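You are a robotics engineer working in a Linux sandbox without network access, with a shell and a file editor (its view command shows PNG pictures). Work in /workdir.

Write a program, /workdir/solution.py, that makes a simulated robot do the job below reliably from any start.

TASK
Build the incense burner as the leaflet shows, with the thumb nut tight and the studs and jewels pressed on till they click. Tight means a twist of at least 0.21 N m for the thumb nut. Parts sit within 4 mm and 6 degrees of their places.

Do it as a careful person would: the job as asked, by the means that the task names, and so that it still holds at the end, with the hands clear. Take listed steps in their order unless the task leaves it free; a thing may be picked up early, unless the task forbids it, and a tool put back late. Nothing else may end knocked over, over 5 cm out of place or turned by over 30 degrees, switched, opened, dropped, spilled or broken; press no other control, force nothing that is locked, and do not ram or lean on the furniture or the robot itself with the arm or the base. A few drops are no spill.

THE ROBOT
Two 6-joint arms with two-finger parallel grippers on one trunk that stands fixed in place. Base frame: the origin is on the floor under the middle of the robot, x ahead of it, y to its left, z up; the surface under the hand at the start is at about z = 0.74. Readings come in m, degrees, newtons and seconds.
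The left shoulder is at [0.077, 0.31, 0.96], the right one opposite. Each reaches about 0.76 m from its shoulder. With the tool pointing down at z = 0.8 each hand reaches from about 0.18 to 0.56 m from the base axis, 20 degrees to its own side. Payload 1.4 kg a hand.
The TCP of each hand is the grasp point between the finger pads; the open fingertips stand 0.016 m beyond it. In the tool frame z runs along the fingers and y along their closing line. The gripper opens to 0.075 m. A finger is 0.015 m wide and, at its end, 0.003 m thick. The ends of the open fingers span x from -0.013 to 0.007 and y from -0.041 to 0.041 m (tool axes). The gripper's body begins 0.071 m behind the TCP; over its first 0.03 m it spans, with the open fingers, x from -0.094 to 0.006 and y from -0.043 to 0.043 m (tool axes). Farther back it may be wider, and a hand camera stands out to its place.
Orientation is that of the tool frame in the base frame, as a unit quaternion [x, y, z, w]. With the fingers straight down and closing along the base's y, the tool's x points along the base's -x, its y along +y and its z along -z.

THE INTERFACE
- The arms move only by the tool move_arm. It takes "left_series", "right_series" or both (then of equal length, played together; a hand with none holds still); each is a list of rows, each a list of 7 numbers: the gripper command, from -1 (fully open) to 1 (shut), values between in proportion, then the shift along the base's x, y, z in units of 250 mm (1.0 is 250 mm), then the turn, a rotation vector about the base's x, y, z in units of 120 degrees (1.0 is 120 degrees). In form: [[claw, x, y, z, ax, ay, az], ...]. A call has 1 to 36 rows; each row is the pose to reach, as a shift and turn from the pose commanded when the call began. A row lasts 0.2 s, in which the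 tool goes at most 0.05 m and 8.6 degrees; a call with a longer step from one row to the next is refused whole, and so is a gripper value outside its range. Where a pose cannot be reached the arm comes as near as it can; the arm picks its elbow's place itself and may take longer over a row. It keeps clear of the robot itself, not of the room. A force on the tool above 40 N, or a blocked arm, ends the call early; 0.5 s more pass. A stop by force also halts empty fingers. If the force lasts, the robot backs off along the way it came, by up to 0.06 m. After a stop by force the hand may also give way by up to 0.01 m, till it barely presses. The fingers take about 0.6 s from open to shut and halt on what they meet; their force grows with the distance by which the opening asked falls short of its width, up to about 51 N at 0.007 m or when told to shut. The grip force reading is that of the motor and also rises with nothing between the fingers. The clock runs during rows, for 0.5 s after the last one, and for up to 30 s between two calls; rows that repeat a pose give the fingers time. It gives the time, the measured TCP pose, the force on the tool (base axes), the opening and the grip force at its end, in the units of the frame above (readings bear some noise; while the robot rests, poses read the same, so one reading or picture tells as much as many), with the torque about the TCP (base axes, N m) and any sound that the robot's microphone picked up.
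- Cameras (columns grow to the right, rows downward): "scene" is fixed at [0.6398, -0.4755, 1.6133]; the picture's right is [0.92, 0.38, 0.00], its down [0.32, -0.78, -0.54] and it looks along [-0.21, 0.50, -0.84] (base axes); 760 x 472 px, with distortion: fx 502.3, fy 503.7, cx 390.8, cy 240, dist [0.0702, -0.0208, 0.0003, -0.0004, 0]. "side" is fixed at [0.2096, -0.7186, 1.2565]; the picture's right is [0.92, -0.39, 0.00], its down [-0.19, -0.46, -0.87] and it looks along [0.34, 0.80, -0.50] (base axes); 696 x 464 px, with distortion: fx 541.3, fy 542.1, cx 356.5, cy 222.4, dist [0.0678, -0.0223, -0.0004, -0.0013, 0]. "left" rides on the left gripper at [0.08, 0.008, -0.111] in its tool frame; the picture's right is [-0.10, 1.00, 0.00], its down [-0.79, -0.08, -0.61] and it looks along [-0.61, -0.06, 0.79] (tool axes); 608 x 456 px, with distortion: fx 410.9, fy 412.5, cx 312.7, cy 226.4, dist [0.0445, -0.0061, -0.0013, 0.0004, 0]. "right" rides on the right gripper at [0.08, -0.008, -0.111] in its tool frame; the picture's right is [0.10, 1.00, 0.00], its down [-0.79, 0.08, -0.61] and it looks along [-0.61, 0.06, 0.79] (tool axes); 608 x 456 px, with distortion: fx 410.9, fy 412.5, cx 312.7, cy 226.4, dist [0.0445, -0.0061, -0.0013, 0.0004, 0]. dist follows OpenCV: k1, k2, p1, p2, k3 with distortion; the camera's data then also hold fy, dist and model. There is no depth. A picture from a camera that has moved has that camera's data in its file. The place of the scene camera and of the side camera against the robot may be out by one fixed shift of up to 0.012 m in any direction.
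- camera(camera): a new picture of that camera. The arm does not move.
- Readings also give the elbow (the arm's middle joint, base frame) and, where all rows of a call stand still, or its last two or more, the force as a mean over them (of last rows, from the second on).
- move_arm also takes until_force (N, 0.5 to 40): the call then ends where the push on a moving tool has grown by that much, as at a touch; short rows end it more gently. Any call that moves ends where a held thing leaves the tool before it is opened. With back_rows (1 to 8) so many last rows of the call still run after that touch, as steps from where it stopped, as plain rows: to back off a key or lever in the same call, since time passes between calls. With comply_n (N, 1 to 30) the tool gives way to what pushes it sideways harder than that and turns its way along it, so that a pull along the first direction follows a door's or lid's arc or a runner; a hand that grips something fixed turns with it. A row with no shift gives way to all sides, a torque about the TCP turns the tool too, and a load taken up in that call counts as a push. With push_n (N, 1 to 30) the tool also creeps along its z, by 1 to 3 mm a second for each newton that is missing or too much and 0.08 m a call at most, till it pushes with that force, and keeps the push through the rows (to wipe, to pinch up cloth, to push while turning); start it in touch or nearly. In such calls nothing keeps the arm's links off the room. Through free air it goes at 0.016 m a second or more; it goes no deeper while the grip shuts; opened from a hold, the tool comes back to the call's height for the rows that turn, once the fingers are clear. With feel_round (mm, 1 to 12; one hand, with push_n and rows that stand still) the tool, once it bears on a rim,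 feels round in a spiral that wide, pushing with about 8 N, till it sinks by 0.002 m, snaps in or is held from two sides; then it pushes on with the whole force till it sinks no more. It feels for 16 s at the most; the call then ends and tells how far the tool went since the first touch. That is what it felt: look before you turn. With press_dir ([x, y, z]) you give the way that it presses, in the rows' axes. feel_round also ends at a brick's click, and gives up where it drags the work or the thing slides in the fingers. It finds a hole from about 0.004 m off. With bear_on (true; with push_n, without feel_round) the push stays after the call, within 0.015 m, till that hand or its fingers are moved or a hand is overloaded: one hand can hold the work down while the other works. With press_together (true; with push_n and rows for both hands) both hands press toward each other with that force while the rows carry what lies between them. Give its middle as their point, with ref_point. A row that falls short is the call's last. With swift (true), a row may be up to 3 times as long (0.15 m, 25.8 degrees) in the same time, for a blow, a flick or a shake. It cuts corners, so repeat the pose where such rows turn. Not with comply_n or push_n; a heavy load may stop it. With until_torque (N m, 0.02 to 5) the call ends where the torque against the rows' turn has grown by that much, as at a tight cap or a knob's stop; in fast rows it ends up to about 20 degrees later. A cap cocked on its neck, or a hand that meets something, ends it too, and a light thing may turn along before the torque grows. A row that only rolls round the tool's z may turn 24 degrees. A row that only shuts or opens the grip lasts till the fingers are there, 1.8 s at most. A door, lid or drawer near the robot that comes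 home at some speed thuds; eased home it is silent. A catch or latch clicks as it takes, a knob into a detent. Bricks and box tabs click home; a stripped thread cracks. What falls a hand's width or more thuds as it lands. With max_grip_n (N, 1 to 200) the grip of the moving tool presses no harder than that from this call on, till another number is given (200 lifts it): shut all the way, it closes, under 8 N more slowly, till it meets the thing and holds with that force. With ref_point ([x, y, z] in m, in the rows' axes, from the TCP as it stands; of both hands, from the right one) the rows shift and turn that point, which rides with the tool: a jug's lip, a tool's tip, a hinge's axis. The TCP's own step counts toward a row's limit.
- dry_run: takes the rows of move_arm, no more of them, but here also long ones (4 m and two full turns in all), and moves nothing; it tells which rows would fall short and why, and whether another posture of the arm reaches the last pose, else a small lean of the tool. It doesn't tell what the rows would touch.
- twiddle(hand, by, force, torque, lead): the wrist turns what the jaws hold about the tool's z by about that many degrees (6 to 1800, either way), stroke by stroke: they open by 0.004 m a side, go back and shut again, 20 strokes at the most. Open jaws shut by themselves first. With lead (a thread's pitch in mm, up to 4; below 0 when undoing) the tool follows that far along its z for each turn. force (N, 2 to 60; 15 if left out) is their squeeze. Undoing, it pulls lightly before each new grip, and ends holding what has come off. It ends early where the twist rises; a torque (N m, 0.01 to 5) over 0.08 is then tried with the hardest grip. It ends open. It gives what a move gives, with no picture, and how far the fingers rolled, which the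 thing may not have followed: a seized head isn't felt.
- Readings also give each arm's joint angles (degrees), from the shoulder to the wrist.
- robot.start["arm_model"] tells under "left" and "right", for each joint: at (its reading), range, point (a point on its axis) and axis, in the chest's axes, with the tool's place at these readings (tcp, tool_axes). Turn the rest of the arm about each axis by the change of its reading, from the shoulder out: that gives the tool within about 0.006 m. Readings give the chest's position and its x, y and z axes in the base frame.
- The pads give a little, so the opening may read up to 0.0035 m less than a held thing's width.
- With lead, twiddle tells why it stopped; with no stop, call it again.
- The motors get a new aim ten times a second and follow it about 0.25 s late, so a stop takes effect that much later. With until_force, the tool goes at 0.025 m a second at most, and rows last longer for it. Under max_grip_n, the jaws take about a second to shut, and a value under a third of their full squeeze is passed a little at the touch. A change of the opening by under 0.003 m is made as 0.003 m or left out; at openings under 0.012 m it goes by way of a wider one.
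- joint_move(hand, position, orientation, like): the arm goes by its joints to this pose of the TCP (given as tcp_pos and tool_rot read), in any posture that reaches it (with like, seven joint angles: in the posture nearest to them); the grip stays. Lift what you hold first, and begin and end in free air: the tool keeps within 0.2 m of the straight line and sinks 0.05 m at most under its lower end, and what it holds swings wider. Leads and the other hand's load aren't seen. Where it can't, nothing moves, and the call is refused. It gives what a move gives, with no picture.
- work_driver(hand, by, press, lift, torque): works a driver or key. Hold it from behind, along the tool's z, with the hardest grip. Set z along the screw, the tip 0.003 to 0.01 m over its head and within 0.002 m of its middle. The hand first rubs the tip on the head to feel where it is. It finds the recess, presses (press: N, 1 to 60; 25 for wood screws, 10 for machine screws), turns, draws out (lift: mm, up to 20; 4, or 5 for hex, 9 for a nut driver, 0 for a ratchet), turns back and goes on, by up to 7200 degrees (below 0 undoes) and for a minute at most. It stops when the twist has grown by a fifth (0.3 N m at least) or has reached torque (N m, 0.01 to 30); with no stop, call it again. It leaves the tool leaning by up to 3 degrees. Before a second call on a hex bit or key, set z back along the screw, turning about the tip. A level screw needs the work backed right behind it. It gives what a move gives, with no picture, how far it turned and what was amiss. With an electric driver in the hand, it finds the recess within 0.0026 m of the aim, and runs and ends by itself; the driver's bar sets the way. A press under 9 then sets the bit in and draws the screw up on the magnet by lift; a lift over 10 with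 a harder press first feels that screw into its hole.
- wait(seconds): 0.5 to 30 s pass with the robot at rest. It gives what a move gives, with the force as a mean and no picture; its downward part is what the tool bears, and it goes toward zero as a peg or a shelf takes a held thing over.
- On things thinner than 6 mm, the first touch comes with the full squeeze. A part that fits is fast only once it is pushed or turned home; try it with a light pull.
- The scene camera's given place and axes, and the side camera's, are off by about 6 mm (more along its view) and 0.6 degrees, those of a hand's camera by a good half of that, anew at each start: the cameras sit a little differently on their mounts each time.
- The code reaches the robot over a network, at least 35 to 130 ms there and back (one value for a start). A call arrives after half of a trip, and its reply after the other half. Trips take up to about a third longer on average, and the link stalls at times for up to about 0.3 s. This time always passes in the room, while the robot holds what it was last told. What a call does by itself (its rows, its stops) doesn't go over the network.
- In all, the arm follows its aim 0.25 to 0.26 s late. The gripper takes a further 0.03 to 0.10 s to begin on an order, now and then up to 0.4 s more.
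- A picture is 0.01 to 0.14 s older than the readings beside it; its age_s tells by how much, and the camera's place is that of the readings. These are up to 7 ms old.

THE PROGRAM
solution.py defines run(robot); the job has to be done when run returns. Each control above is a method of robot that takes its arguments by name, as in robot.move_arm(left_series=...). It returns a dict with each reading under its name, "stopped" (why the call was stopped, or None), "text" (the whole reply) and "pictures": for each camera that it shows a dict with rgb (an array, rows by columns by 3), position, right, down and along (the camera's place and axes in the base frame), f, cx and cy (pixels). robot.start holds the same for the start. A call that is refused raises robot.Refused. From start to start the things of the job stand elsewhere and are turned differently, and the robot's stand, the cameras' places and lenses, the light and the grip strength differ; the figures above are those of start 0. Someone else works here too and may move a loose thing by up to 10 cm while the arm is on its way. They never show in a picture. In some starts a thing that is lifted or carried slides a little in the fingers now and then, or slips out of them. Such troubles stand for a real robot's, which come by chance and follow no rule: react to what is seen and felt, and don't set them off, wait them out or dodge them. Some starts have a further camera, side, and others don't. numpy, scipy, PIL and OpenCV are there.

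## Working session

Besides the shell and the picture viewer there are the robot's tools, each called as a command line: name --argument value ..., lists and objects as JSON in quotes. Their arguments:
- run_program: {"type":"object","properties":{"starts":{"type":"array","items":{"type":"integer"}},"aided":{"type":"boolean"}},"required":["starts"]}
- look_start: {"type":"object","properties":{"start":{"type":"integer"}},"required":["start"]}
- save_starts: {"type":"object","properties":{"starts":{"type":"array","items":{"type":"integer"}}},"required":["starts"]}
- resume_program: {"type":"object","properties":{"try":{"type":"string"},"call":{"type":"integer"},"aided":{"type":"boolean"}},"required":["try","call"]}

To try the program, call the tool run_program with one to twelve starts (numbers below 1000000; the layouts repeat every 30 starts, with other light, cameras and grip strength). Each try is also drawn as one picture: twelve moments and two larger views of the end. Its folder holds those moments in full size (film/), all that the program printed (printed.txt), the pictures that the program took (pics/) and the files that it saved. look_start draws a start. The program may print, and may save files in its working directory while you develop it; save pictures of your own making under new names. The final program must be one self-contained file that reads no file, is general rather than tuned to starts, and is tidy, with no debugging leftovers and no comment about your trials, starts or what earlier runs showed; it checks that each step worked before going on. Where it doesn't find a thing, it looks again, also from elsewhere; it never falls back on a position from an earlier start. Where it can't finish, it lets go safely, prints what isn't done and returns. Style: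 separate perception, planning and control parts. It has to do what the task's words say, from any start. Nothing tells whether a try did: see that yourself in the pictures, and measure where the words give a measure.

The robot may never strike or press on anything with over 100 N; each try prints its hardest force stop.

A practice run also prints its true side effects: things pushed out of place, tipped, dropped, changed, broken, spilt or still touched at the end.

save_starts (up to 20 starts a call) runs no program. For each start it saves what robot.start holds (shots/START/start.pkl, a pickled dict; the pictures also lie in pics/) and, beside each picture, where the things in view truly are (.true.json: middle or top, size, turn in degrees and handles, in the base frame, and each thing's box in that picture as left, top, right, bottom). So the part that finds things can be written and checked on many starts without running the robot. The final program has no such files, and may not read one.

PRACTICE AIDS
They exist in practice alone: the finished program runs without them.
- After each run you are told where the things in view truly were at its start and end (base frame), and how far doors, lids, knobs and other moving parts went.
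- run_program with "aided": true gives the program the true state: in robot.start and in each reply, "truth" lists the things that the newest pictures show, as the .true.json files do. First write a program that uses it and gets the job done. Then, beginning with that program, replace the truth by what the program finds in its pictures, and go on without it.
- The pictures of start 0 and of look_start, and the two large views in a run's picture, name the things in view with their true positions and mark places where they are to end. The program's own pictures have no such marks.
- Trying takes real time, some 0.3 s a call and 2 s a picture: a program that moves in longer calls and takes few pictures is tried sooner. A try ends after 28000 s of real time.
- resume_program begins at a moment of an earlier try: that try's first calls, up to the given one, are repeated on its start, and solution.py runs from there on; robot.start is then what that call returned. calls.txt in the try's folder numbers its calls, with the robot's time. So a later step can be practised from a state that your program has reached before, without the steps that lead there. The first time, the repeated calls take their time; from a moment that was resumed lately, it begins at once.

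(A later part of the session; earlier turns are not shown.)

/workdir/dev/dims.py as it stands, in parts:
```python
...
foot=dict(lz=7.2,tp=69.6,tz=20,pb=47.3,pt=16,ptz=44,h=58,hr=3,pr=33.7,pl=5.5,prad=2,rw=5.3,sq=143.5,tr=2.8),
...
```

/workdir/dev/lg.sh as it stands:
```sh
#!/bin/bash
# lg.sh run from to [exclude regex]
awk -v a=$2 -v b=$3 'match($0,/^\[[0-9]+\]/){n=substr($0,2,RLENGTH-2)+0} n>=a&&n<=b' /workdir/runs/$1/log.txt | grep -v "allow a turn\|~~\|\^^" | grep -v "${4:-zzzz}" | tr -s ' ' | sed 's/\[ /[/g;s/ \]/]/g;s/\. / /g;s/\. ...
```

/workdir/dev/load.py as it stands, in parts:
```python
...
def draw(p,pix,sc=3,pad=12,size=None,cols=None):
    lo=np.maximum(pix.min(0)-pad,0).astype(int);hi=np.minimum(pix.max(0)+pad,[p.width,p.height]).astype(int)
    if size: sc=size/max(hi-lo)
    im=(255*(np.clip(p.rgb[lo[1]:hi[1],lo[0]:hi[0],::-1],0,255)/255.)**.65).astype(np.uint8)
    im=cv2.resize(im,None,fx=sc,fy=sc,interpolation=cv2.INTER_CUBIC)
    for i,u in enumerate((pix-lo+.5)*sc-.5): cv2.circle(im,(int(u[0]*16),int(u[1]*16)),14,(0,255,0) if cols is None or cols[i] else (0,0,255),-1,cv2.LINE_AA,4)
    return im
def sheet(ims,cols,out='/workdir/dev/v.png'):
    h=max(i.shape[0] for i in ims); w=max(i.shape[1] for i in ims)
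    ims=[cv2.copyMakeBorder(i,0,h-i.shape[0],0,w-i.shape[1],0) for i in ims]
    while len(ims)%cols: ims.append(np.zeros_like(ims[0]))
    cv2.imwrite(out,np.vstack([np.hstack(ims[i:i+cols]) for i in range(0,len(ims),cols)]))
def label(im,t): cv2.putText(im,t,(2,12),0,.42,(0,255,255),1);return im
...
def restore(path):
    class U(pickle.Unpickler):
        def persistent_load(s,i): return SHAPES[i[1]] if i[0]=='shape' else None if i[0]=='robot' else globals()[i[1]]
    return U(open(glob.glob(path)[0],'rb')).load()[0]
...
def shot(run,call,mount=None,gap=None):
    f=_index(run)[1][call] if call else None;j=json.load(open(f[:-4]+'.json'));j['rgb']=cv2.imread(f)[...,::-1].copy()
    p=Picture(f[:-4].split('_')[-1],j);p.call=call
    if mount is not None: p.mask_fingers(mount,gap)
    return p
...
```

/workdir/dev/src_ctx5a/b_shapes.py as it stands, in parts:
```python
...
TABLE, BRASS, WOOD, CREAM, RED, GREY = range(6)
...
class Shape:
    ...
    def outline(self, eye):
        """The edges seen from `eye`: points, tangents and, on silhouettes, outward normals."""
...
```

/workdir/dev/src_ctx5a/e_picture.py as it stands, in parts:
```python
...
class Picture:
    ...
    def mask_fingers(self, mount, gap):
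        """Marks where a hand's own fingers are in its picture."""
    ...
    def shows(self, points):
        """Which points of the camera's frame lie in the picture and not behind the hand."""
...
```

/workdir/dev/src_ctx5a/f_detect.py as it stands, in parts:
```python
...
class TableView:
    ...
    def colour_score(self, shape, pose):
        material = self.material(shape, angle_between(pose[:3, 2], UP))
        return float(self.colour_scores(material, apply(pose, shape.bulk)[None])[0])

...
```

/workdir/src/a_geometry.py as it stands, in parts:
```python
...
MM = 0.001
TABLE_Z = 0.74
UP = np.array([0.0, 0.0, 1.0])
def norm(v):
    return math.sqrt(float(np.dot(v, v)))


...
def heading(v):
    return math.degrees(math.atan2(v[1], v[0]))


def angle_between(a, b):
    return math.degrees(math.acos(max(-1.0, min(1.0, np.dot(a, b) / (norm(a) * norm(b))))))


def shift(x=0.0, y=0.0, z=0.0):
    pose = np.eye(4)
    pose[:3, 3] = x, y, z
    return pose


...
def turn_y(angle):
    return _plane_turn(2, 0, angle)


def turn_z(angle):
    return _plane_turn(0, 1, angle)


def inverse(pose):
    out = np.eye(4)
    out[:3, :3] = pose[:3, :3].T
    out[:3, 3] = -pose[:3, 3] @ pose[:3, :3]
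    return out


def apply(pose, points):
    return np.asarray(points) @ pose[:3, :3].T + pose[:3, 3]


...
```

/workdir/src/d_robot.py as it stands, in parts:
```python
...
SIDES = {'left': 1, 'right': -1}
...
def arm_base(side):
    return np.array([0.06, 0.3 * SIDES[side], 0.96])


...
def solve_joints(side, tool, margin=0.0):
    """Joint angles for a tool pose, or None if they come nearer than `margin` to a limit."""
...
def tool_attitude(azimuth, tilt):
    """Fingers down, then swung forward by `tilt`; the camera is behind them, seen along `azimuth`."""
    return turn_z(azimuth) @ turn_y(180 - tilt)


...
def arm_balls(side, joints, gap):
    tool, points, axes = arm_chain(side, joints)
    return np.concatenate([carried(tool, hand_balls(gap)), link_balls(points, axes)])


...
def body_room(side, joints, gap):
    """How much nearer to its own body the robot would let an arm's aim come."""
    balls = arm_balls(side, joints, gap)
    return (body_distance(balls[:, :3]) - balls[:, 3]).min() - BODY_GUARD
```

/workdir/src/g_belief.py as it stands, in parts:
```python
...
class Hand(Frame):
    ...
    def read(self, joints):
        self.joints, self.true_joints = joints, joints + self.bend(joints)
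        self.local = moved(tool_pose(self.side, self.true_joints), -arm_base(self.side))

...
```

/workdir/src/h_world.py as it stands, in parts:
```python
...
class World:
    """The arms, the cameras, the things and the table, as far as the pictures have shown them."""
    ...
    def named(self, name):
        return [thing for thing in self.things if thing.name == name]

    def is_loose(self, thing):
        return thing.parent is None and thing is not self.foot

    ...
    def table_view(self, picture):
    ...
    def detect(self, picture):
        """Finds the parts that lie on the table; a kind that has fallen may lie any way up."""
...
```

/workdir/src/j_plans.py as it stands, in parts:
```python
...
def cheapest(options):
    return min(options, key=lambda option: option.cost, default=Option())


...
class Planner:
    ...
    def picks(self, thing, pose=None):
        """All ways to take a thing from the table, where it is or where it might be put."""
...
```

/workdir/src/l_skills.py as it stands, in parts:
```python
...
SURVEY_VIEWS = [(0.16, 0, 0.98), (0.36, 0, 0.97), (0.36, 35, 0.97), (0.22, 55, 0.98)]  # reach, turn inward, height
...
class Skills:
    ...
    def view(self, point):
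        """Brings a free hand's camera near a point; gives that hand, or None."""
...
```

```bash
cd /workdir && ls shots/0 shots/0/pics; python - <<'E'
import json,glob,numpy as np
for s in range(30):
    T={}
    for f in glob.glob(f'shots/{s}/pics/*.true.json'):
        j=json.load(open(f))
        for t in (j if isinstance(j,list) else j.get('things',j)): T[t['name']]=t
    if s==0: print(list(T))
    far=[]
    for n,t in T.items():
        c=np.array(t.get('centre',t.get('top',[0,0,0])))
        r=min(np.hypot(c[0]-.06,c[1]-y) for y in(.3,-.3))
        if r>.54 or r<.2 or abs(c[1])>.5: far.append('%s(%.2f,%.2f r%.2f)'%(n[:12],c[0],c[1],r))
    print(s,' '.join(far))
E
```

```text
shots/0:
pics
start.pkl

shots/0/pics:
000_left.json
000_left.png
000_left.true.json
000_right.json
000_right.png
000_right.true.json
000_scene.json
000_scene.png
000_scene.true.json
000_side.json
000_side.png
000_side.true.json
['burner foot', 'brass band', 'turned bead', 'flared neck', 'square capital', 'thick washer', 'burner body', 'brass liner', 'iron grate', 'pierced lid', 'thumb nut', 'brass corner stud', 'red jewel']
0 flared neck(0.62,0.32 r0.56) brass liner(0.69,-0.23 r0.63) pierced lid(0.62,-0.12 r0.59) brass corner(0.63,-0.02 r0.63)
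1 brass band(0.65,0.02 r0.65) brass liner(0.73,-0.41 r0.68) iron grate(0.62,-0.06 r0.62)
2 thick washer(0.64,0.25 r0.58) burner body(0.61,-0.18 r0.56) brass liner(0.61,-0.32 r0.55) thumb nut(0.61,0.20 r0.56)
3 brass band(0.54,0.54 r0.54) flared neck(0.63,0.18 r0.59) square capit(0.60,0.42 r0.56) brass liner(0.67,-0.18 r0.62) brass corner(0.53,0.02 r0.55)
4 turned bead(0.71,0.42 r0.66) flared neck(0.62,0.40 r0.57) thick washer(0.58,0.49 r0.56) burner body(0.65,-0.03 r0.65) brass liner(0.65,-0.19 r0.60) red jewel(0.65,0.13 r0.61)
5 brass band(0.61,0.07 r0.60) brass liner(0.60,-0.25 r0.54)
6 brass band(0.62,0.12 r0.59) square capit(0.60,0.25 r0.54) burner body(0.60,-0.11 r0.58) thumb nut(0.59,0.41 r0.54) red jewel(0.63,-0.01 r0.64)
7 thick washer(0.67,-0.02 r0.67) burner body(0.59,-0.15 r0.55)
8 turned bead(0.22,0.28 r0.16) flared neck(0.61,0.40 r0.56) brass liner(0.60,-0.29 r0.54) iron grate(0.23,-0.25 r0.18) thumb nut(0.61,0.32 r0.55)
9 brass band(0.58,0.48 r0.55) flared neck(0.66,0.35 r0.60) burner body(0.64,-0.10 r0.62) brass liner(0.60,-0.32 r0.55)
10 brass band(0.63,-0.12 r0.60) turned bead(0.55,0.08 r0.54) square capit(0.68,0.29 r0.62) thick washer(0.68,0.08 r0.66) burner body(0.62,-0.22 r0.57) brass liner(0.76,-0.40 r0.71) iron grate(0.58,-0.50 r0.56) red jewel(0.62,0.02 r0.63)
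11 brass band(0.61,0.34 r0.55) thick washer(0.65,0.26 r0.60) burner body(0.63,-0.23 r0.57) brass liner(0.63,-0.37 r0.57) iron grate(0.61,-0.11 r0.58)
12 flared neck(0.71,0.32 r0.65) square capit(0.62,0.16 r0.58) burner body(0.60,-0.15 r0.57) pierced lid(0.63,0.01 r0.64)
13 brass band(0.61,0.39 r0.55) burner body(0.62,-0.17 r0.58) red jewel(0.66,-0.06 r0.64)
14 burner body(0.61,-0.09 r0.59) iron grate(0.64,-0.22 r0.58) brass corner(0.65,0.09 r0.63) red jewel(0.61,0.07 r0.59)
15 turned bead(0.63,0.25 r0.57) burner body(0.64,-0.25 r0.58)
16 flared neck(0.63,0.40 r0.58) square capit(0.62,0.20 r0.57) burner body(0.60,-0.13 r0.57) brass liner(0.65,-0.31 r0.59) pierced lid(0.64,-0.01 r0.65)
17 brass band(0.59,0.64 r0.63) flared neck(0.57,0.51 r0.55) thick washer(0.67,0.47 r0.63) burner body(0.56,0.07 r0.55) brass liner(0.67,-0.13 r0.64) thumb nut(0.40,0.63 r0.47)
18 brass band(0.56,-0.08 r0.55) square capit(0.64,0.13 r0.60) brass liner(0.65,-0.41 r0.61)
19 flared neck(0.65,0.31 r0.59) square capit(0.61,0.16 r0.57) burner body(0.62,-0.15 r0.58) brass liner(0.63,-0.29 r0.57)
20 burner body(0.64,-0.27 r0.58) brass liner(0.70,-0.40 r0.65) thumb nut(0.60,-0.13 r0.57)
21 thick washer(0.64,0.26 r0.58) brass liner(0.61,-0.42 r0.56) red jewel(0.19,-0.22 r0.15)
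22 burner body(0.63,-0.25 r0.57) brass liner(0.58,-0.45 r0.54)
23 burner body(0.63,-0.15 r0.59) brass liner(0.63,-0.28 r0.57) thumb nut(0.61,0.37 r0.56)
24 square capit(0.63,0.30 r0.57) thick washer(0.67,0.41 r0.62) burner body(0.58,-0.08 r0.57) brass liner(0.76,-0.21 r0.70) thumb nut(0.66,0.12 r0.63) red jewel(0.62,0.20 r0.57)
25 square capit(0.66,0.24 r0.60) burner body(0.64,-0.10 r0.61) pierced lid(0.65,0.11 r0.62) brass corner(0.66,-0.19 r0.61)
26 turned bead(0.62,0.28 r0.56) flared neck(0.61,0.42 r0.56) burner body(0.69,-0.20 r0.63) brass liner(0.70,-0.34 r0.64)
27 turned bead(0.49,0.53 r0.49) square capit(0.60,0.28 r0.54) burner body(0.61,-0.06 r0.60)
28 brass band(0.61,-0.01 r0.62) turned bead(0.62,0.50 r0.60) square capit(0.61,0.26 r0.55) burner body(0.61,-0.10 r0.59) iron grate(0.66,0.11 r0.63)
29 square capit(0.57,0.10 r0.55) burner body(0.63,-0.23 r0.57) brass liner(0.67,-0.42 r0.62)
```

```bash
cd /workdir && sed -n 1,75p src/e_picture.py; cat src/g_belief.py | sed -n 1,75p
```

```text
# =============================================================================
# Perception: pictures and outline fitting
# =============================================================================


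class Picture:
    """One camera picture with its lens and its nominal place."""

    def __init__(self, name, data):
        self.name = name
        self.focal = np.array([data['f'], data.get('fy', data['f'])], float)
        self.middle = np.array([data['cx'], data['cy']], float)
        self.distortion = np.array(data.get('dist', np.zeros(5)), float)
        self.nominal = shift(*data['position'])
        u, _, vt = np.linalg.svd(np.array([data['right'], data['down'], data['along']], float).T)
        self.nominal[:3, :3] = u @ vt
        rgb = np.asarray(data['rgb'], np.float32)
        self.height, self.width = rgb.shape[:2]
        self.rgb = cv2.GaussianBlur(rgb, (0, 0), 0.7)
        self.finger_gap = None
        self.mount = None
        self.finger_masks = {}

    def project(self, points):
        """Pixels of points given in the camera's frame."""
        flat = points[..., :2] / np.maximum(points[..., 2:], 1e-3)
        x, y = flat[..., 0], flat[..., 1]
        k1, k2, p1, p2 = self.distortion[:4]
        r2 = np.minimum(x * x + y * y, 2.0)
        radial = 1 + r2 * (k1 + k2 * r2)
        bent = np.stack([x * radial + 2 * p1 * x * y + p2 * (r2 + 2 * x * x),
                         y * radial + 2 * p2 * x * y + p1 * (r2 + 2 * y * y)], -1)
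        return bent * self.focal + self.middle

    def rays(self, pixels):
        """Unit directions, in the camera's frame, through pixels."""
        rays = np.ones(np.shape(pixels)[:-1] + (3,))
        rays[..., :2] = (pixels - self.middle) / self.focal
        for _ in range(3):
            rays[..., :2] += (pixels - self.project(rays)) / self.focal
        return unit(rays)

    def contains(self, pixels, border=2):
        return ((pixels >= border) & (pixels <= [self.width - 1 - border, self.height - 1 - border])).all(-1)

    def lookup(self, image, pixels):
        columns = np.clip(pixels[..., 0] + 0.5, 0, self.width - 1).astype(int)
        return image[np.clip(pixels[..., 1] + 0.5, 0, self.height - 1).astype(int), columns]

    def mask_fingers(self, mount, gap):
        """Marks where a hand's own fingers are in its picture."""
        self.mount, self.finger_gap = mount, gap
        for sign in (-1, 1):
            mask = np.zeros((self.height, self.width), np.uint8)
            for corners in (FINGER_OUTLINE[:5], np.concatenate([FINGER_OUTLINE[[0, 4, 5]], FINGER_BASE])):
                pixels = self.project(apply(inverse(mount), (corners + [0, gap / 2, 0]) * [1, sign, 1]))
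                cv2.fillConvexPoly(mask, cv2.convexHull(np.round(pixels).astype(np.int32)), 1)
            self.finger_masks[sign] = cv2.dilate(mask, np.ones((5, 5), np.uint8)).astype(bool)

    def shows(self, points):
        """Which points of the camera's frame lie in the picture and not behind the hand."""
        pixels = self.project(points)
        shown = self.contains(pixels) & (points[..., 2] > 0.03)
        if self.mount is not None:
            local, eye = apply(self.mount, points), self.mount[:3, 3]
            sight = local - eye
            shown &= sight[..., 2] > -0.68 * sight[..., 0]
            for sign, mask in self.finger_masks.items():
                between = (sign * local[..., 1] < self.finger_gap / 2 + 0.5 * MM) & (local[..., 2] < 0.04)
                between &= sign * (0.85 * local[..., 1] + 0.15 * eye[1]) < self.finger_gap / 2 - 0.5 * MM
                shown &= between | ~self.lookup(mask, pixels)
        return shown

    def edge_strength(self, pixels, normals, offsets):
        """Contrast across edges, at offsets along their normals; a change of hue counts extra."""
# =============================================================================
# Perception: where everything is, as one Kalman filter over a tree of frames
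# =============================================================================


class Frame:
    """Something with an uncertain pose in its parent's frame; the room has no frame of its own."""

    def __init__(self, parent, local):
        self.parent, self.local = parent, local

    @property
    def pose(self):
        return self.local if self.parent is None else self.parent.pose @ self.local

    def sensitivity(self):
        return np.eye(6)

    def correct(self, change):
        self.local = twisted(self.local, change)

    def rides_on(self, frame):
        return self is frame or (self.parent is not None and self.parent.rides_on(frame))


class Thing(Frame):
    def __init__(self, shape, pose):
        super().__init__(None, pose)
        self.shape, self.name = shape, shape.name
        self.evidence = self.closest_look = 0.0

    @property
    def middle(self):
        return apply(self.pose, self.shape.centre)


class Hand(Frame):
    """The true tool frame: the joints' readings plus unknown offsets and the sag under gravity."""

    def __init__(self, side):
        super().__init__(Frame(None, shift(*arm_base(side))), np.eye(4))
        self.side, self.gap = side, FULL_GAP
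        self.joints, self.offsets = np.zeros(6), np.zeros(6)

    def bend(self, joints):
        return self.offsets + JOINT_SAG * gravity_torques(self.side, joints)

    def read(self, joints):
        self.joints, self.true_joints = joints, joints + self.bend(joints)
        self.local = moved(tool_pose(self.side, self.true_joints), -arm_base(self.side))

    def sensitivity(self):
        return arm_jacobian(self.side, self.true_joints)

    def correct(self, change):
        self.offsets = self.offsets + np.degrees(change)
        self.read(self.joints)

    @property
    def stand(self):
        """Carries the arm's model to where the arm truly stands."""
        return self.parent.local @ shift(*-arm_base(self.side))

    def pose_at(self, joints):
        return self.stand @ tool_pose(self.side, joints + self.bend(joints))

    def joints_for(self, pose, margin=0.0):
        """The readings at which the tool truly has this pose, or None if it is out of reach."""
        joints = solve_joints(self.side, inverse(self.stand) @ pose, -10)
        if joints is None or joint_margin(joints - self.offsets) < margin:
            return None
        return joints - self.bend(joints - self.offsets)

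    def balls(self, joints=None, gap=None):
        joints = self.true_joints + (0 if joints is None else joints - self.joints)
```

```bash
cd /workdir && cp -r src dev/src_ctx6a && cat > dev/t16.py <<'E'
exec(open('/workdir/dev/load.py').read())
job=restore('runs/028_start134/cp/0025*')[0];w=job.world
P=[]
for s in range(30):
    T={}
    for f in glob.glob(f'shots/{s}/pics/*.true.json'):
        j=json.load(open(f))
        for t in (j if isinstance(j,list) else j.get('things',j)): T[t['name'],round(t['centre'][0],2)]=t['centre'][:2]
    P+=list(T.values())
P=np.array(P);cells=w.cells[::2,::2].reshape(-1,3)
dens=np.exp(-((cells[:,None,:2]-P)**2).sum(-1)/2/.05**2).sum(1);wt=np.minimum(dens/dens.max()*8,1)**.7
pics={s:shot('028s134',{'left':8,'right':17}[s],w.cameras[s].local,5*MM) for s in SIDES}
print([p.name for p in pics.values()])
def cover(side,v):
    reach,inward,height,swing,tilt=v;sign=SIDES[side]
    pose=shift(*arm_base(side)[:2],height)@turn_z(-sign*inward)@shift(reach)@tool_attitude(-sign*swing,0)
    pose[:3,:3]=(turn_z(-sign*inward)@turn_y(-tilt)@turn_z(sign*inward)@pose)[:3,:3]
    q=solve_joints(side,pose,5)
    if q is None: return None
    b=arm_balls(side,q,5*MM)
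    if (sign*b[:,1]+b[:,3]).max()>.425 or (b[:,0]+b[:,3]).max()>.63 or body_room(side,q,5*MM)<.02 or (sign*b[:,1]-b[:,3]).min()<-.12: return None
    cam=pose@w.cameras[side].local;ok=1
    for d in [(0,0,0),(.025,0,0),(-.025,0,0),(0,.025,0),(0,-.025,0)]: ok=ok*pics[side].shows(apply(inverse(cam),cells+d))
    dist=np.linalg.norm(cells-cam[:3,3],axis=1);steep=(cam[2,3]-TABLE_Z)/dist
    return ok*np.clip(1.3-dist/.65,0,.85)*np.clip((steep-.35)/.25,0,1)
V={}
for v in itertools.product((.16,.22,.28,.32,.36,.40,.44),(0,15,30,45,60),(.94,.98),(-90,-60,-30,0,30,60,90),(0,15)):
    c=[cover(s,v) for s in SIDES]
    if c[0] is not None and c[1] is not None: V[v]=(1-c[0])*(1-c[1])
print(len(V))
keys=list(V);M=np.array([V[k] for k in keys])
old=np.prod([(1-cover(s,v+(0,0))) for s in SIDES for v in SURVEY_VIEWS if cover(s,v+(0,0)) is not None],0);print('old',(old*wt).sum()/wt.sum())
ims=[old]
for n in (4,5,6):
    best=None
    for seed in range(6):
        ch=list(np.random.default_rng(seed).integers(len(keys),size=n))
        for it in range(4):
            for i in range(n):
                rest=np.prod(M[ch[:i]+ch[i+1:]],0);ch[i]=np.argmin(M@(rest*wt))
        sc=np.prod(M[ch],0)@wt/wt.sum()
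        if best is None or sc<best[0]: best=sc,ch
    print(n,best[0],[keys[i] for i in best[1]]);ims.append(np.prod(M[best[1]],0))
sh=w.cells[::2,::2].shape[:2]
sheet([cv2.resize(np.dstack([(1-m).reshape(sh),(1-m).reshape(sh),wt.reshape(sh)])[::-1,::-1]*255,None,fx=6,fy=6,interpolation=0).astype(np.uint8) for m in ims],2)
E
grep camera runs/028_start134/calls.txt | head -12; python dev/t16.py
```

```text
2 1.8 s camera
5 5.1 s camera
7 6.4 s camera
9 12.4 s camera
11 18.1 s camera
13 24.4 s camera
15 30.1 s camera
18 35.5 s camera
20 40.7 s camera
22 45.8 s camera
24 50.7 s camera
27 58.6 s cameraTraceback (most recent call last):
  File "/workdir/dev/t16.py", line 12, in <module>
    pics={s:shot('028s134',{'left':8,'right':17}[s],w.cameras[s].local,5*MM) for s in SIDES}
            ~~~~^^^^^^^^^^^^^^^^^^^^^^^^^^^^^^^^^^^^^^^^^^^^^^^^^^^^^^^^^^^^
  File "<string>", line 47, in shot
KeyError: 8
```

```bash
cd /workdir && sed -i "s/{'left':8,'right':17}/{'left':9,'right':18}/" dev/t16.py && python dev/t16.py
```

```text
['left', 'right']
779
old 0.40271541458009474
4 0.2972162953409227 [(0.36, 15, 0.98, -90, 0), (0.36, 0, 0.98, -30, 15), (0.16, 30, 0.98, -30, 0), (0.4, 15, 0.98, 90, 15)]
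5 0.22567270147117738 [(0.16, 15, 0.98, -30, 0), (0.4, 0, 0.98, -30, 15), (0.32, 15, 0.98, -30, 15), (0.32, 60, 0.98, -30, 0), (0.44, 15, 0.94, -90, 0)]
6 0.1723963989629944 [(0.28, 15, 0.98, 60, 15), (0.32, 0, 0.98, -60, 15), (0.28, 45, 0.98, -90, 0), (0.4, 0, 0.98, -30, 15), (0.28, 0, 0.98, 0, 0), (0.36, 15, 0.98, -90, 0)]
```

View /workdir/dev/v.png

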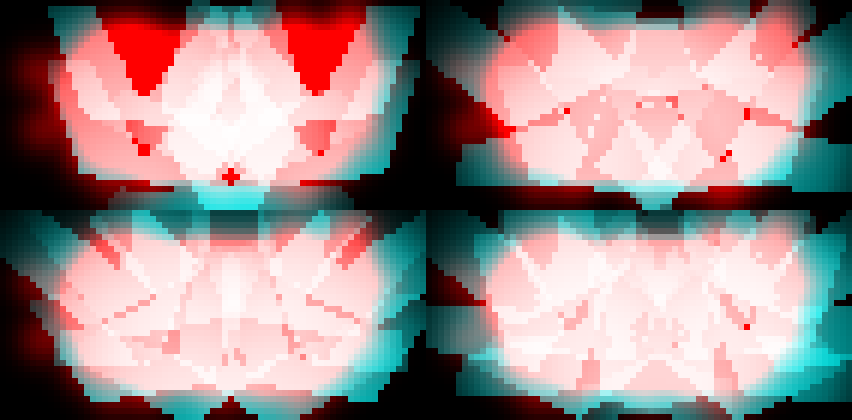

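```bash
cd /workdir && for a in "133 100 260" "135 415 430" "135 490 640" "136 25 40"; do set -- $a; echo "== $1"; N=200 bash dev/lg.sh 028_start$1 $2 $3 | grep "##\|heard" | cut -c1-150 | uniq | head -22; done
```

```text
== 133
[106] ## SETBACK the stud is not in the fingers
[109] ## move stud left cost 5.0 tilt 5 [502 -157 749] to [311 -76 760] passes
[113] ## SETBACK the stud is not where it was
[113] ## move stud right cost 6.2 tilt 0 [492 -280 749] to [311 -76 760] passes
[124] ## SETBACK the stud is not in the fingers
[127] ## move stud right cost 8.0 tilt 10 [492 -280 749] to [312 40 760] passes
[135] ## SETBACK the stud is not in the fingers
[138] ## move stud right cost 6.8 tilt 0 [492 -280 749] to [427 -76 760] passes
[147] ## pass cost 4.9 [371 142 995]
[163] ## fit stud left cost 1.3 tilt 34 [-51 67 48 62 32 -80]
[182] TEXT move_arm None ['heard: snap']
[187] ## DONE stud [-0.1 -0.2 0.3 0.1 0.3 0] clicked cpu 52
[187] ## move stud right cost 8.2 tilt 30 [610 75 749] to [312 40 760] passes
[205] ## pass cost 5.0 [485 -99 1027]
[219] ## fit stud left cost 0.2 tilt -1 [-55 63 55 64 -1 4]
[242] TEXT move_arm None ['heard: snap']
[247] ## DONE stud [-0.2 0.3 0.5 -0.2 -0 0] clicked cpu 57
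[247] ## search stud
[251] ## search stud
[253] ## search stud
[255] ## search stud
[257] ## search stud
== 135
[427] ## SETBACK the jewel has missed its seat
[429] ## fit jewel right cost 0.7 tilt -6 [67 48 89 36 -37 -12]
== 135
[504] ## SETBACK the jewel is not on its seat
[504] ## move jewel left cost 0.9 tilt 15 [419 217 746] to [369 82 771] 
[513] ## fit jewel left cost 0.8 tilt 12 [-18 30 127 3 -27 -57]
[532] TEXT move_arm None ['heard: snap']
[537] ## DONE jewel [0.2 0.2 0.3 2.1 0.1 -0] clicked cpu 80
[537] ## move jewel left cost 1.7 tilt 40 [653 79 746] to [403 48 771] 
[546] ## fit jewel left cost 0.5 tilt 36 [-32 54 70 58 -3 -33]
[601] TEXT move_arm None ['heard: snap']
[606] ## DONE jewel [0.1 -0.3 0.5 -1.8 -0.1 0] clicked cpu 86
[606] ## search jewel
[610] ## search jewel
[613] ## search jewel
[615] ## search jewel
== 136
[25] ## survey [('nut', 6), ('jewel', 6), ('stud', 5), ('washer', 4)] ['stud', 'liner']
[25] ## move stud right cost 0.1 tilt 0 [382 13 749] to [399 -380 750] 
[32] ## SETBACK the stud is not in the fingers
[35] ## move stud right cost 0.5 tilt 0 [384 13 749] to [399 -380 750] 
[37] ## SETBACK the stud is not where it was
[37] ## SETBACK the stud cannot be taken
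[37] ## SETBACK could not fit 4 more stud: the stud cannot be taken
[37] ## SKIP
[37] ## SETBACK the stud cannot be taken
[37] ## SETBACK could not fit 4 more jewel: the stud cannot be taken
[37] ## SKIP
[37] ## SETBACK the stud cannot be taken
[37] ## SETBACK could not fit 1 more band: the stud cannot be taken
[37] ## GAVE UP
```

```bash
cd /workdir && cat > dev/t17.py <<'E'
exec(open('/workdir/dev/load.py').read())
for cp,name in (('133/cp/0257*','stud'),('135/cp/0615*','jewel'),('136/cp/0037*','stud'),('130/cp/0283*','stud')):
    try: job=restore('runs/028_start'+cp)[0]
    except Exception: print(cp,'none');continue
    w=job.world;print(cp,'foot',w.foot.pose[:3,3]/MM,heading(w.foot.pose[:3,0]))
    for t in w.named(name):
        if w.is_loose(t):
            p=job.picks(t);print('  ',t.middle/MM,'tilt %.0f az %.0f'%(angle_between(t.pose[:3,2],UP),heading(t.pose[:3,2])),'ev %.1f'%t.evidence,len(p),'%.1f'%cheapest(p).cost,[(o.name,round(norm((o.middle-t.middle)[:2])/MM)) for o in w.things if o is not t and norm((o.middle-t.middle)[:2])<.11])
E
python dev/t17.py; ls runs/028_start130/cp | sed -n 5,14p | tr '\n' ' '; H=300 python dev/v.py 3 028s133:113,251,257 028s135:504,610 028s136:37
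```

```text
133/cp/0257* foot [368.26 -18.08 740.01] -0.23682510835656145
   [ 647.45 -326.72  746.29] tilt 90 az -128 ev 2.4 0 inf [('liner', 67)]
135/cp/0615* foot [370.9   49.26 740.19] 90.31462614960984
   [273.05   7.01 747.05] tilt 128 az 5 ev 2.2 0 inf [('foot', 107), ('jewel', 98), ('stud', 43), ('stud', 108)]
136/cp/0037* foot [502.3   23.88 739.62] 0.43268646449482173
   [ 506.01 -162.83  749.23] tilt 145 az 1 ev 10.2 36 0.4 [('strip', 108), ('grate', 63), ('body', 104)]
   [ 429.61 -308.71  749.05] tilt 145 az 44 ev 4.8 23 0.7 [('grate', 105)]
   [334.24 119.26 746.28] tilt 90 az -102 ev 3.1 1 19.5 [('bead', 96), ('jewel', 18)]
130/cp/0283* none
0248_stud_t379.8.pkl 0257_stud_t390.4.pkl 0267_stud_t401.8.pkl 0269_stud_t404.6.pkl 0302_stud_t484.6.pkl 0310_jewel_t497.3.pkl 0367_jewel_t578.0.pkl 0402_jewel_t625.2.pkl 0442_jewel_t683.8.pkl 0575_jewel_t887.8.pkl 
```

View /workdir/dev/v.png

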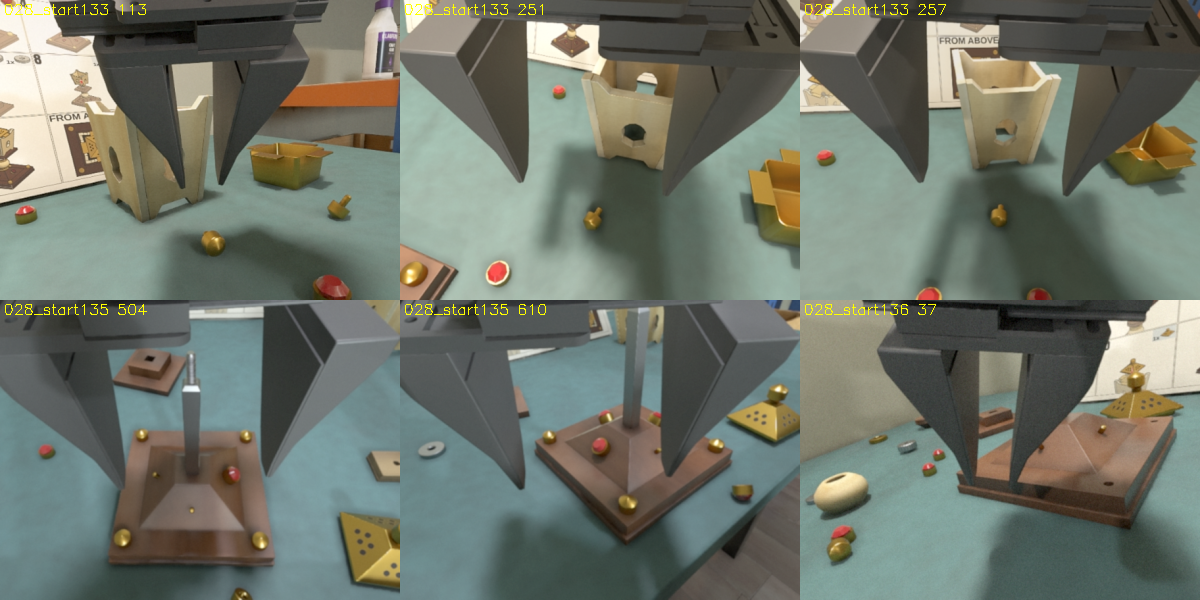

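```bash
cd /workdir && cat > dev/t18.py <<'E'
exec(open('/workdir/dev/load.py').read())
import sys
run,cp,call=sys.argv[1],sys.argv[2],int(sys.argv[3])
job=restore('runs/%s/cp/%s*'%(run.replace('s','_start'),cp))[0];w=job.world
p=shot(run,call);p.mask_fingers(w.cameras[p.name].local,w.hands[p.name].gap)
old=World._examine;ims=[]
def ex(s,picture,view,shape,rest,ray):
    r=old(s,picture,view,shape,rest,ray);f=r[1]
    if f is not None:
        P=view.camera@f.pose
        print(shape.name,'tilt %.0f az %.0f'%(angle_between(P[:3,2],UP),heading(P[:3,2])),(P[:3,3]/MM).round(),'score %.2f merit %.2f sup %.2f col %.2f'%(r[0],f.merit,f.support,view.colour_score(shape,P)))
        ims.append(label(draw(p,f.outline.pixels,size=160),'%s %.2f'%(shape.name,r[0])))
    return r
World._examine=ex
w.detect(p);print([(t.name,(t.middle/MM).round(),round(t.evidence,1)) for t in w.candidates if t.name==sys.argv[4] and w.is_loose(t)])
v=w.table_view(p);ims.append(cv2.resize((v.likeness[...,[TABLE,CREAM,BRASS]]*255).astype(np.uint8),None,fx=.35,fy=.35))
sheet(ims,6)
E
python dev/t18.py 028s133 0251 251 stud;python dev/t18.py 028s133 0257 257 stud
```

```text
strip tilt 0 az 61 [ 603. -216.  741.] score 0.04 merit 0.09 sup 0.12 col 0.16
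jewel tilt 0 az 86 [655. -69. 740.] score 0.76 merit 0.82 sup 0.82 col 0.86
stud tilt 145 az -67 [ 646. -325.  750.] score 0.36 merit 0.59 sup 0.60 col 0.38
stud tilt 145 az -179 [ 616. -297.  750.] score 0.14 merit 0.25 sup 0.27 col 0.32
stud tilt 90 az -125 [ 649. -327.  746.] score 0.47 merit 0.59 sup 0.61 col 0.62
stud tilt 90 az -126 [ 649. -327.  746.] score 0.46 merit 0.58 sup 0.60 col 0.62
stud tilt 90 az 93 [ 610. -303.  746.] score 0.17 merit 0.25 sup 0.26 col 0.44
band tilt 0 az 101 [ 636. -327.  740.] score 0.28 merit 0.45 sup 0.45 col 0.41
band tilt 0 az -61 [ 621. -320.  739.] score 0.09 merit 0.16 sup 0.18 col 0.29
liner tilt 0 az 43 [ 581. -324.  742.] score 0.41 merit 0.58 sup 0.58 col 0.49
lid tilt 0 az 121 [ 600. -330.  741.] score 0.13 merit 0.23 sup 0.25 col 0.33
bead tilt 0 az 88 [ 634. -143.  740.] score 0.08 merit 0.15 sup 0.16 col 0.26
body tilt 1 az 16 [ 618. -178.  741.] score 0.28 merit 0.63 sup 0.65 col 0.20
stud tilt 145 az 8 [ 511. -171.  750.] score 0.52 merit 0.65 sup 0.65 col 0.65
stud tilt 90 az 170 [ 517. -171.  746.] score 0.65 merit 0.77 sup 0.77 col 0.71
stud tilt 145 az 70 [ 557. -309.  750.] score 0.18 merit 0.29 sup 0.30 col 0.39
stud tilt 90 az 162 [ 559. -312.  747.] score 0.18 merit 0.30 sup 0.31 col 0.36
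band tilt 0 az -83 [ 570. -316.  739.] score 0.16 merit 0.22 sup 0.22 col 0.56
jewel tilt 0 az -9 [ 449. -121.  740.] score 0.53 merit 0.66 sup 0.67 col 0.65
bead tilt 0 az 91 [ 605. -160.  740.] score 0.06 merit 0.13 sup 0.15 col 0.21
body tilt 0 az 120 [ 563. -192.  741.] score 0.07 merit 0.17 sup 0.18 col 0.17
washer tilt 0 az -177 [717. -36. 740.] score 0.01 merit 0.27 sup 0.29 col 0.00
nut tilt 0 az 8 [707. -45. 740.] score 0.03 merit 0.21 sup 0.24 col 0.02
grate tilt 0 az -22 [731. -31. 740.] score 0.08 merit 0.33 sup 0.37 col 0.06
band tilt 0 az -52 [ 600. -301.  739.] score 0.10 merit 0.18 sup 0.18 col 0.33
washer tilt 0 az -164 [717. -22. 740.] score 0.03 merit 0.29 sup 0.33 col 0.01
washer tilt 0 az 127 [715.  -6. 740.] score 0.02 merit 0.47 sup 0.50 col 0.00
nut tilt 0 az 70 [706. -29. 740.] score 0.05 merit 0.22 sup 0.26 col 0.04
[('stud', array([560., 132., 746.]), np.float64(1.1)), ('stud', array([ 617., -360.,  746.]), np.float64(2.7)), ('stud', array([ 649., -328.,  746.]), np.float64(2.3)), ('stud', array([ 516., -171.,  746.]), np.float64(6.6))]
body tilt 0 az 30 [ 617. -178.  740.] score 0.63 merit 0.70 sup 0.71 col 0.80
strip tilt 0 az 162 [ 728. -207.  740.] score 0.14 merit 0.21 sup 0.21 col 0.46
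strip tilt 0 az 139 [ 630. -216.  740.] score 0.11 merit 0.14 sup 0.14 col 0.60
liner tilt 0 az -104 [ 580. -323.  740.] score 0.36 merit 0.61 sup 0.66 col 0.35
lid tilt 0 az 75 [ 571. -322.  740.] score 0.16 merit 0.21 sup 0.21 col 0.59
jewel tilt 0 az 62 [602.   4. 740.] score 0.75 merit 0.81 sup 0.81 col 0.84
stud tilt 145 az -165 [ 616. -394.  750.] score 0.41 merit 0.63 sup 0.64 col 0.42
stud tilt 90 az -155 [ 620. -395.  746.] score 0.39 merit 0.61 sup 0.62 col 0.42
stud tilt 90 az 77 [ 615. -398.  746.] score 0.29 merit 0.71 sup 0.74 col 0.17
band tilt 0 az 179 [ 622. -384.  740.] score 0.21 merit 0.46 sup 0.47 col 0.21
lid tilt 0 az 152 [ 609. -362.  740.] score 0.15 merit 0.28 sup 0.29 col 0.26
stud tilt 145 az -132 [ 556. -303.  750.] score 0.13 merit 0.20 sup 0.23 col 0.41
stud tilt 145 az -159 [ 555. -307.  750.] score 0.14 merit 0.23 sup 0.23 col 0.39
stud tilt 90 az 51 [ 553. -308.  746.] score 0.18 merit 0.25 sup 0.26 col 0.52
band tilt 0 az 114 [ 574. -309.  740.] score 0.10 merit 0.19 sup 0.20 col 0.28
lid tilt 0 az -116 [ 576. -310.  740.] score 0.25 merit 0.32 sup 0.38 col 0.62
stud tilt 145 az -13 [ 510. -170.  750.] score 0.37 merit 0.56 sup 0.56 col 0.45
stud tilt 90 az 169 [ 516. -171.  746.] score 0.50 merit 0.74 sup 0.75 col 0.47
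washer tilt 0 az -8 [713.  36. 740.] score 0.00 merit 0.29 sup 0.33 col 0.00
nut tilt 0 az 7 [690.  28. 740.] score 0.10 merit 0.22 sup 0.23 col 0.19
stud tilt 145 az 114 [ 579. -374.  750.] score 0.29 merit 0.42 sup 0.42 col 0.50
stud tilt 90 az 102 [ 562. -347.  746.] score 0.22 merit 0.35 sup 0.36 col 0.39
band tilt 0 az -34 [ 568. -335.  740.] score 0.15 merit 0.26 sup 0.26 col 0.36
band tilt 0 az -62 [ 574. -361.  740.] score 0.14 merit 0.28 sup 0.28 col 0.24
grate tilt 0 az 16 [724.  42. 740.] score 0.11 merit 0.33 sup 0.36 col 0.11
jewel tilt 0 az -34 [ 450. -121.  740.] score 0.45 merit 0.81 sup 0.81 col 0.31
[('stud', array([560., 132., 746.]), np.float64(1.1)), ('stud', array([ 647., -327.,  746.]), np.float64(2.4)), ('stud', array([ 625., -308.,  749.]), np.float64(0.9)), ('stud', array([ 515., -171.,  746.]), np.float64(3.2))]
```

```bash
cd /workdir && grep "##" runs/028_start131/log.txt | grep -A12 "DONE capital" | cut -c1-130; grep " foot \[" runs/028_start131/log.txt | cut -c1-100|tail -5; grep "fit .* capital" runs/028_start131/log.txt | tail -22 | tr -s ' '| cut -c1-110
```

```text
[533] ## DONE capital [ 0.4 -0.3 -0.1 -0.1  0.4  0.3]  cpu 72
[533] ## move washer left cost 1.4 tilt 25 [652. 266. 743.] to [382.  27. 886.] 
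[543] ## fit washer left cost 0.4 tilt 25 [-41.  17. 103.  29.  -4.   5.]
[561] ## DONE washer [-0.5 -0.2 -0.4  0.4  0.1  0. ]  cpu 74
[561] ## move nut left cost 0.4 tilt 0 [397. 273. 747.] to [378.  28. 892.] 
[573] ## fit nut left cost 0.4 tilt -2 [-35.  36.  71.  67.  -4. -64.]
[599] ## DONE nut [-0.3  0.6  5.2 -0.1  0.1  0. ]  cpu 77
[599] ## tighten left
[718] ## SETBACK the left arm was stopped (stopped in row 18 (left hand): the torque grew by the amount asked; the commanded pose 
[768] ## TIGHT [-0.6  0.7  1.8 -0.  -0.1  0. ]
[768] ## move body right cost 0.3 tilt 25 [ 628. -228.  790.] to [380.  28. 870.] 
[779] ## fit body right cost 0.2 tilt 25 [ 43.  22.  84.  53. -13.  39.]
[832] ## DONE body [ 1.2  0.4  0.   0.2  0.2 -0.4]  cpu 85
[680]    foot [379.  28.] 89.6 cap -0.1 nut [-0.5  0.6  3.8 -0.  -0.1 -0. ]
[691]    foot [379.  28.] 89.6 cap -0.1 nut [-0.6  0.6  3.4 -0.  -0.1 -0. ]
[702]    foot [379.  28.] 89.6 cap -0.1 nut [-0.5  0.7  2.8 -0.  -0.1 -0. ]
[713]    foot [378.  28.] 89.5 cap -0.1 nut [-0.5  0.7  2.3 -0.  -0.1 -0. ]
[722]    foot [378.  28.] 90.6 cap -2.0 nut [-0.6  0.7  1.8 -0.  -0.1 -0. ]
[797] fit right capital n21 sup 0.96 surprise 0.2 [ 0.1 -0.5 -0.1 -0. 0. -0.2]
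[799] fit right capital n20 sup 0.96 surprise 0.2 [ 0.4 0. 0.2 0.1 -0. 0. ]
[805] fit right capital n20 sup 0.94 surprise 0.3 [-0.9 0.5 -0.2 0.1 0.2 0.2]
[809] fit right capital n20 sup 0.95 surprise 0.4 [ 0.8 -0.2 0.3 0. -0.1 0.2]
[818] fit right capital n20 sup 0.96 surprise 0.3 [-0.3 -0.4 -0.2 0.1 0.1 0.1]
[820] fit right capital n20 sup 0.95 surprise 0.3 [0.3 0.2 0.2 0.2 0. 0.2]
[826] fit right capital n22 sup 0.95 surprise 1.4 [-0.9 -0.6 -1.3 -0.1 -0.2 -0.9]
[828] fit right capital n22 sup 0.88 surprise 0.3 [ 0. 0.1 -0.1 0. -0. -0.1]
[832] fit right capital None
[847] fit right capital None
[850] fit right capital None
[853] fit right capital None
[857] fit right capital None
[868] fit right capital None
[874] fit right capital None
[882] fit right capital n34 sup 0.85 surprise 2.8 [ 2.7 1.9 -0.3 0.3 0.1 -0.2]
[884] fit right capital n31 sup 0.87 surprise 1.5 [ 0.4 -0.2 -0.5 -0. 0.2 0. ]
[888] fit right capital None
[901] fit right capital None
[905] fit right capital None
[909] fit right capital None
[913] fit right capital None
```

```bash
cd /workdir && grep -h "DONE \(body\|liner\|grate\|lid\)" runs/028_start13[01347]/log.txt | tr -s ' ' | cut -c1-80; a=$(grep "## fit grate" runs/028_start137/log.txt | head -1 | sed 's/\[\([0-9]*\)\].*/\1/'); N=60 W=130 bash dev/lg.sh 028_start137 $a $((a+26)) "foot\|capital\|body"
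```

```text
[1116] ## DONE body [-0.4 -1.2 -0. 0.1 0. 1.1] cpu 179
[1162] ## DONE liner [ 0.4 -0.4 0.2 -0.4 0. 0.2] cpu 183
[1187] ## DONE grate [ 0.3 0.5 -0. -0.4 -0.6 -0. ] cpu 186
[1213] ## DONE lid [ 0.1 -0.5 0.8 0. -0.4 -0.2] cpu 189
[832] ## DONE body [ 1.2 0.4 0. 0.2 0.2 -0.4] cpu 85
[857] ## DONE liner [ 0.5 0.1 0.1 -0. 0.3 0.2] cpu 88
[888] ## DONE grate [ 0.5 0.5 -0. -0.7 0.7 0. ] cpu 91
[913] ## DONE lid [-1.9 -1.9 1.3 -0.3 0.2 -0. ] cpu 93
[971] ## DONE body [ 0. 1.1 -0. 0. -0.1 0.2] cpu 124
[1001] ## DONE liner [-0.1 -0.5 -0.1 0.1 -0.2 -0.1] cpu 128
[1026] ## DONE grate [ 1.3 -0.8 -0.1 -0.2 -0.1 0. ] cpu 130
[1055] ## DONE lid [ 2.6 -0.6 0.6 -0.2 -0.6 0.7] cpu 133
[905] ## DONE body [ 0.8 0.5 -0. 0.4 -0.3 1.2] cpu 101
[934] ## DONE liner [ 0.3 0.7 -0.4 -0.4 0.1 0.5] cpu 104
[963] ## DONE grate [-0.2 1.6 -0. -0.8 0.6 -0. ] cpu 107
[985] ## DONE lid [-2.1 1.4 0.9 0.3 0. 0.6] cpu 110
[1098] ## DONE body [ 0.7 -1.1 -0. -0.1 -0.1 -0.7] cpu 108
[1122] ## DONE liner [ 3. -0.3 0. -0.1 -0.3 0.2] cpu 110
[1159] ## DONE grate [ 3. 3.2 0. 0.1 -0.2 0. ] cpu 114
[1183] ## DONE lid [1.9 0.7 1. 0. 0. 1. ] cpu 117
[1134] fit right grate n157 sup 0.68 surprise 0.5 [0 0.1 -0.1 0.2 -0 0]
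[1134] fit right grate n157 sup 0.68 surprise 0.1 [0 0.2 -0 0.4 -0.1 -0]
[1134] ## fit grate right cost 0.1 tilt 12 [29 16 91 59 -4 21]
[1137] fit right liner n307 sup 0.60 surprise 1.3 [1.9 0.8 0.1 0 -0.4 0.5]
[1137] fit right grate n147 sup 0.69 surprise 0.7 [-0.1 0 -0.1 -0.1 -0.1 -0]
[1137] fit right grate n145 sup 0.69 surprise 0.4 [-0.1 0.1 -0.2 -0.3 -0.2 -0]
[1137] look grate AT [0.7 3.1 37.6 0.2 -0.7 0] F [1.1, -0.4, -1.3]
[1138] nudge r [-0.2 3.4 32.5] -> [-0.9 0.1 -0.7 -0.4 0.4 -0.1] F [-1.6, -1.1, -1.8]
[1138] hover grate AT [-1.1 0.1 4.3 -0.4 0.5 -0] F [-1.6, -1.1, -1.8]
[1139] fit right liner n315 sup 0.58 surprise 1.2 [-0.1 -0.8 -0.3 -0.1 0.1 -0.1]
[1139] fit right grate n147 sup 0.63 surprise 0.5 [0 0 0.1 0.1 -0.1 0]
[1139] fit right grate n153 sup 0.63 surprise 1.0 [-1.8 -0.4 2.6 -0.9 2.8 -0.1]
[1139] look grate AT [-1.3 0.9 4.9 -0.3 0.4 -0] F [-1.6, -1.1, -1.8]
[1140] nudge r [-1.4 1.3 27.9] -> [0.1 1.3 1 -0.2 0.1 0.1] F [1.2, 0.3, -0.1]
[1141] nudge r [0.1 1.3 1] -> [1 -0.5 0.8 0.2 -0.4 -0.1] F [1.4, 1.1, 0.7]
[1142] nudge r [1 -0.5 0.8] -> [-0 -0.7 0.6 0.1 -0.1 -0] F [-0.3, -1.0, -0.4]
[1143] nudge r [-0 -0.7 0.6] -> [-0.1 -0.7 0.2 0.1 -0 -0] F [-0.7, -0.5, 0.0]
[1144] nudge r [-0.1 -0.7 0.2] -> [0.8 -0.3 0.9 0.1 -0 -0] F [-0.9, 0.0, -1.1]
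[1145] nudge r [0.8 -0.3 0.9] -> [0.7 0.2 0.8 0.1 -0 -0] F [0.4, -0.4, -0.1]
[1146] nudge r [0.7 0.2 0.8] -> [0.6 0.4 0.1 0.1 -0 -0] F [-0.2, -0.5, -0.5]
[1147] nudge r [0.6 0.4 0.1] -> [0.8 -0.1 -0.2 0.1 -0 -0] F [1.9, 0.8, 2.2]
[1148] fit right liner n289 sup 0.60 surprise 0.9 [-0.8 1 -0.2 0.2 0.2 0.1]
[1148] fit right grate n77 sup 0.66 surprise 0.8 [-0.1 -0 -0.2 -0.1 0.2 -0]
[1148] fit right grate n65 sup 0.74 surprise 0.3 [0.2 -0 -0.5 0.1 0.6 -0]
[1148] look grate AT [1.2 -1.2 -23.1 -0.1 -0 0] F [1.9, 0.8, 2.2]
[1149] nudge r [1.3 -1 -0.1] -> [0.9 -0.1 -0.1 -0.1 -0.1 -0.1] F [0.8, -0.3, 1.5]
[1150] nudge r [0.9 -0.1 -0.1] -> [0.8 -0.3 -0.2 -0.1 -0.1 0.2] F [0.6, 0.2, 0.9]
[1151] nudge r [0.8 -0.3 -0.2] -> [-0 -0.6 -0.2 -0.1 -0 0.2] F [-0.3, -0.6, -0.1]
[1152] nudge r [-0 -0.6 -0.2] -> [-0.1 -0.4 -0.1 -0.1 -0 0.2] F [0.6, 0.3, 0.7]
[1153] fit right liner n284 sup 0.62 surprise 1.7 [-0.9 0.9 -0 0.1 0 0.2]
[1153] fit right grate n66 sup 0.72 surprise 0.5 [-0 -0.1 -0 0.1 0.1 -0]
[1153] look grate AT [0.4 -1.4 -23.1 -0.1 0 0] F [0.6, 0.3, 0.7]
[1154] nudge r [0.6 -1.3 -0.1] -> [-0.3 -0.3 -0 -0.1 -0 0] F [0.6, -0.1, 0.4]
[1155] fit right liner n283 sup 0.60 surprise 1.0 [-0.4 0 0.1 -0 -0.1 0]
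[1155] fit right grate n64 sup 0.71 surprise 0.3 [-0 -0 -0 0 0 -0]
[1155] look grate AT [-0 -0.4 -23.1 -0 0 0] F [0.6, -0.1, 0.4]
[1157] gap r 20.6 -> 20.4 0.1
[1159] fit right liner n367 sup 0.61 surprise 0.6 [1.4 -0.5 0.1 -0.1 -0.1 -0.2]
[1159] fit right grate n154 sup 0.73 surprise 3.2 [2.6 4 -0.1 0.2 -0.2 0]
[1159] ## DONE grate [3 3.2 0 0.1 -0.2 0] cpu 114
[1159] ## move lid right cost 1.0 tilt 35 [342 217 767] to [379 -128 954] 
```

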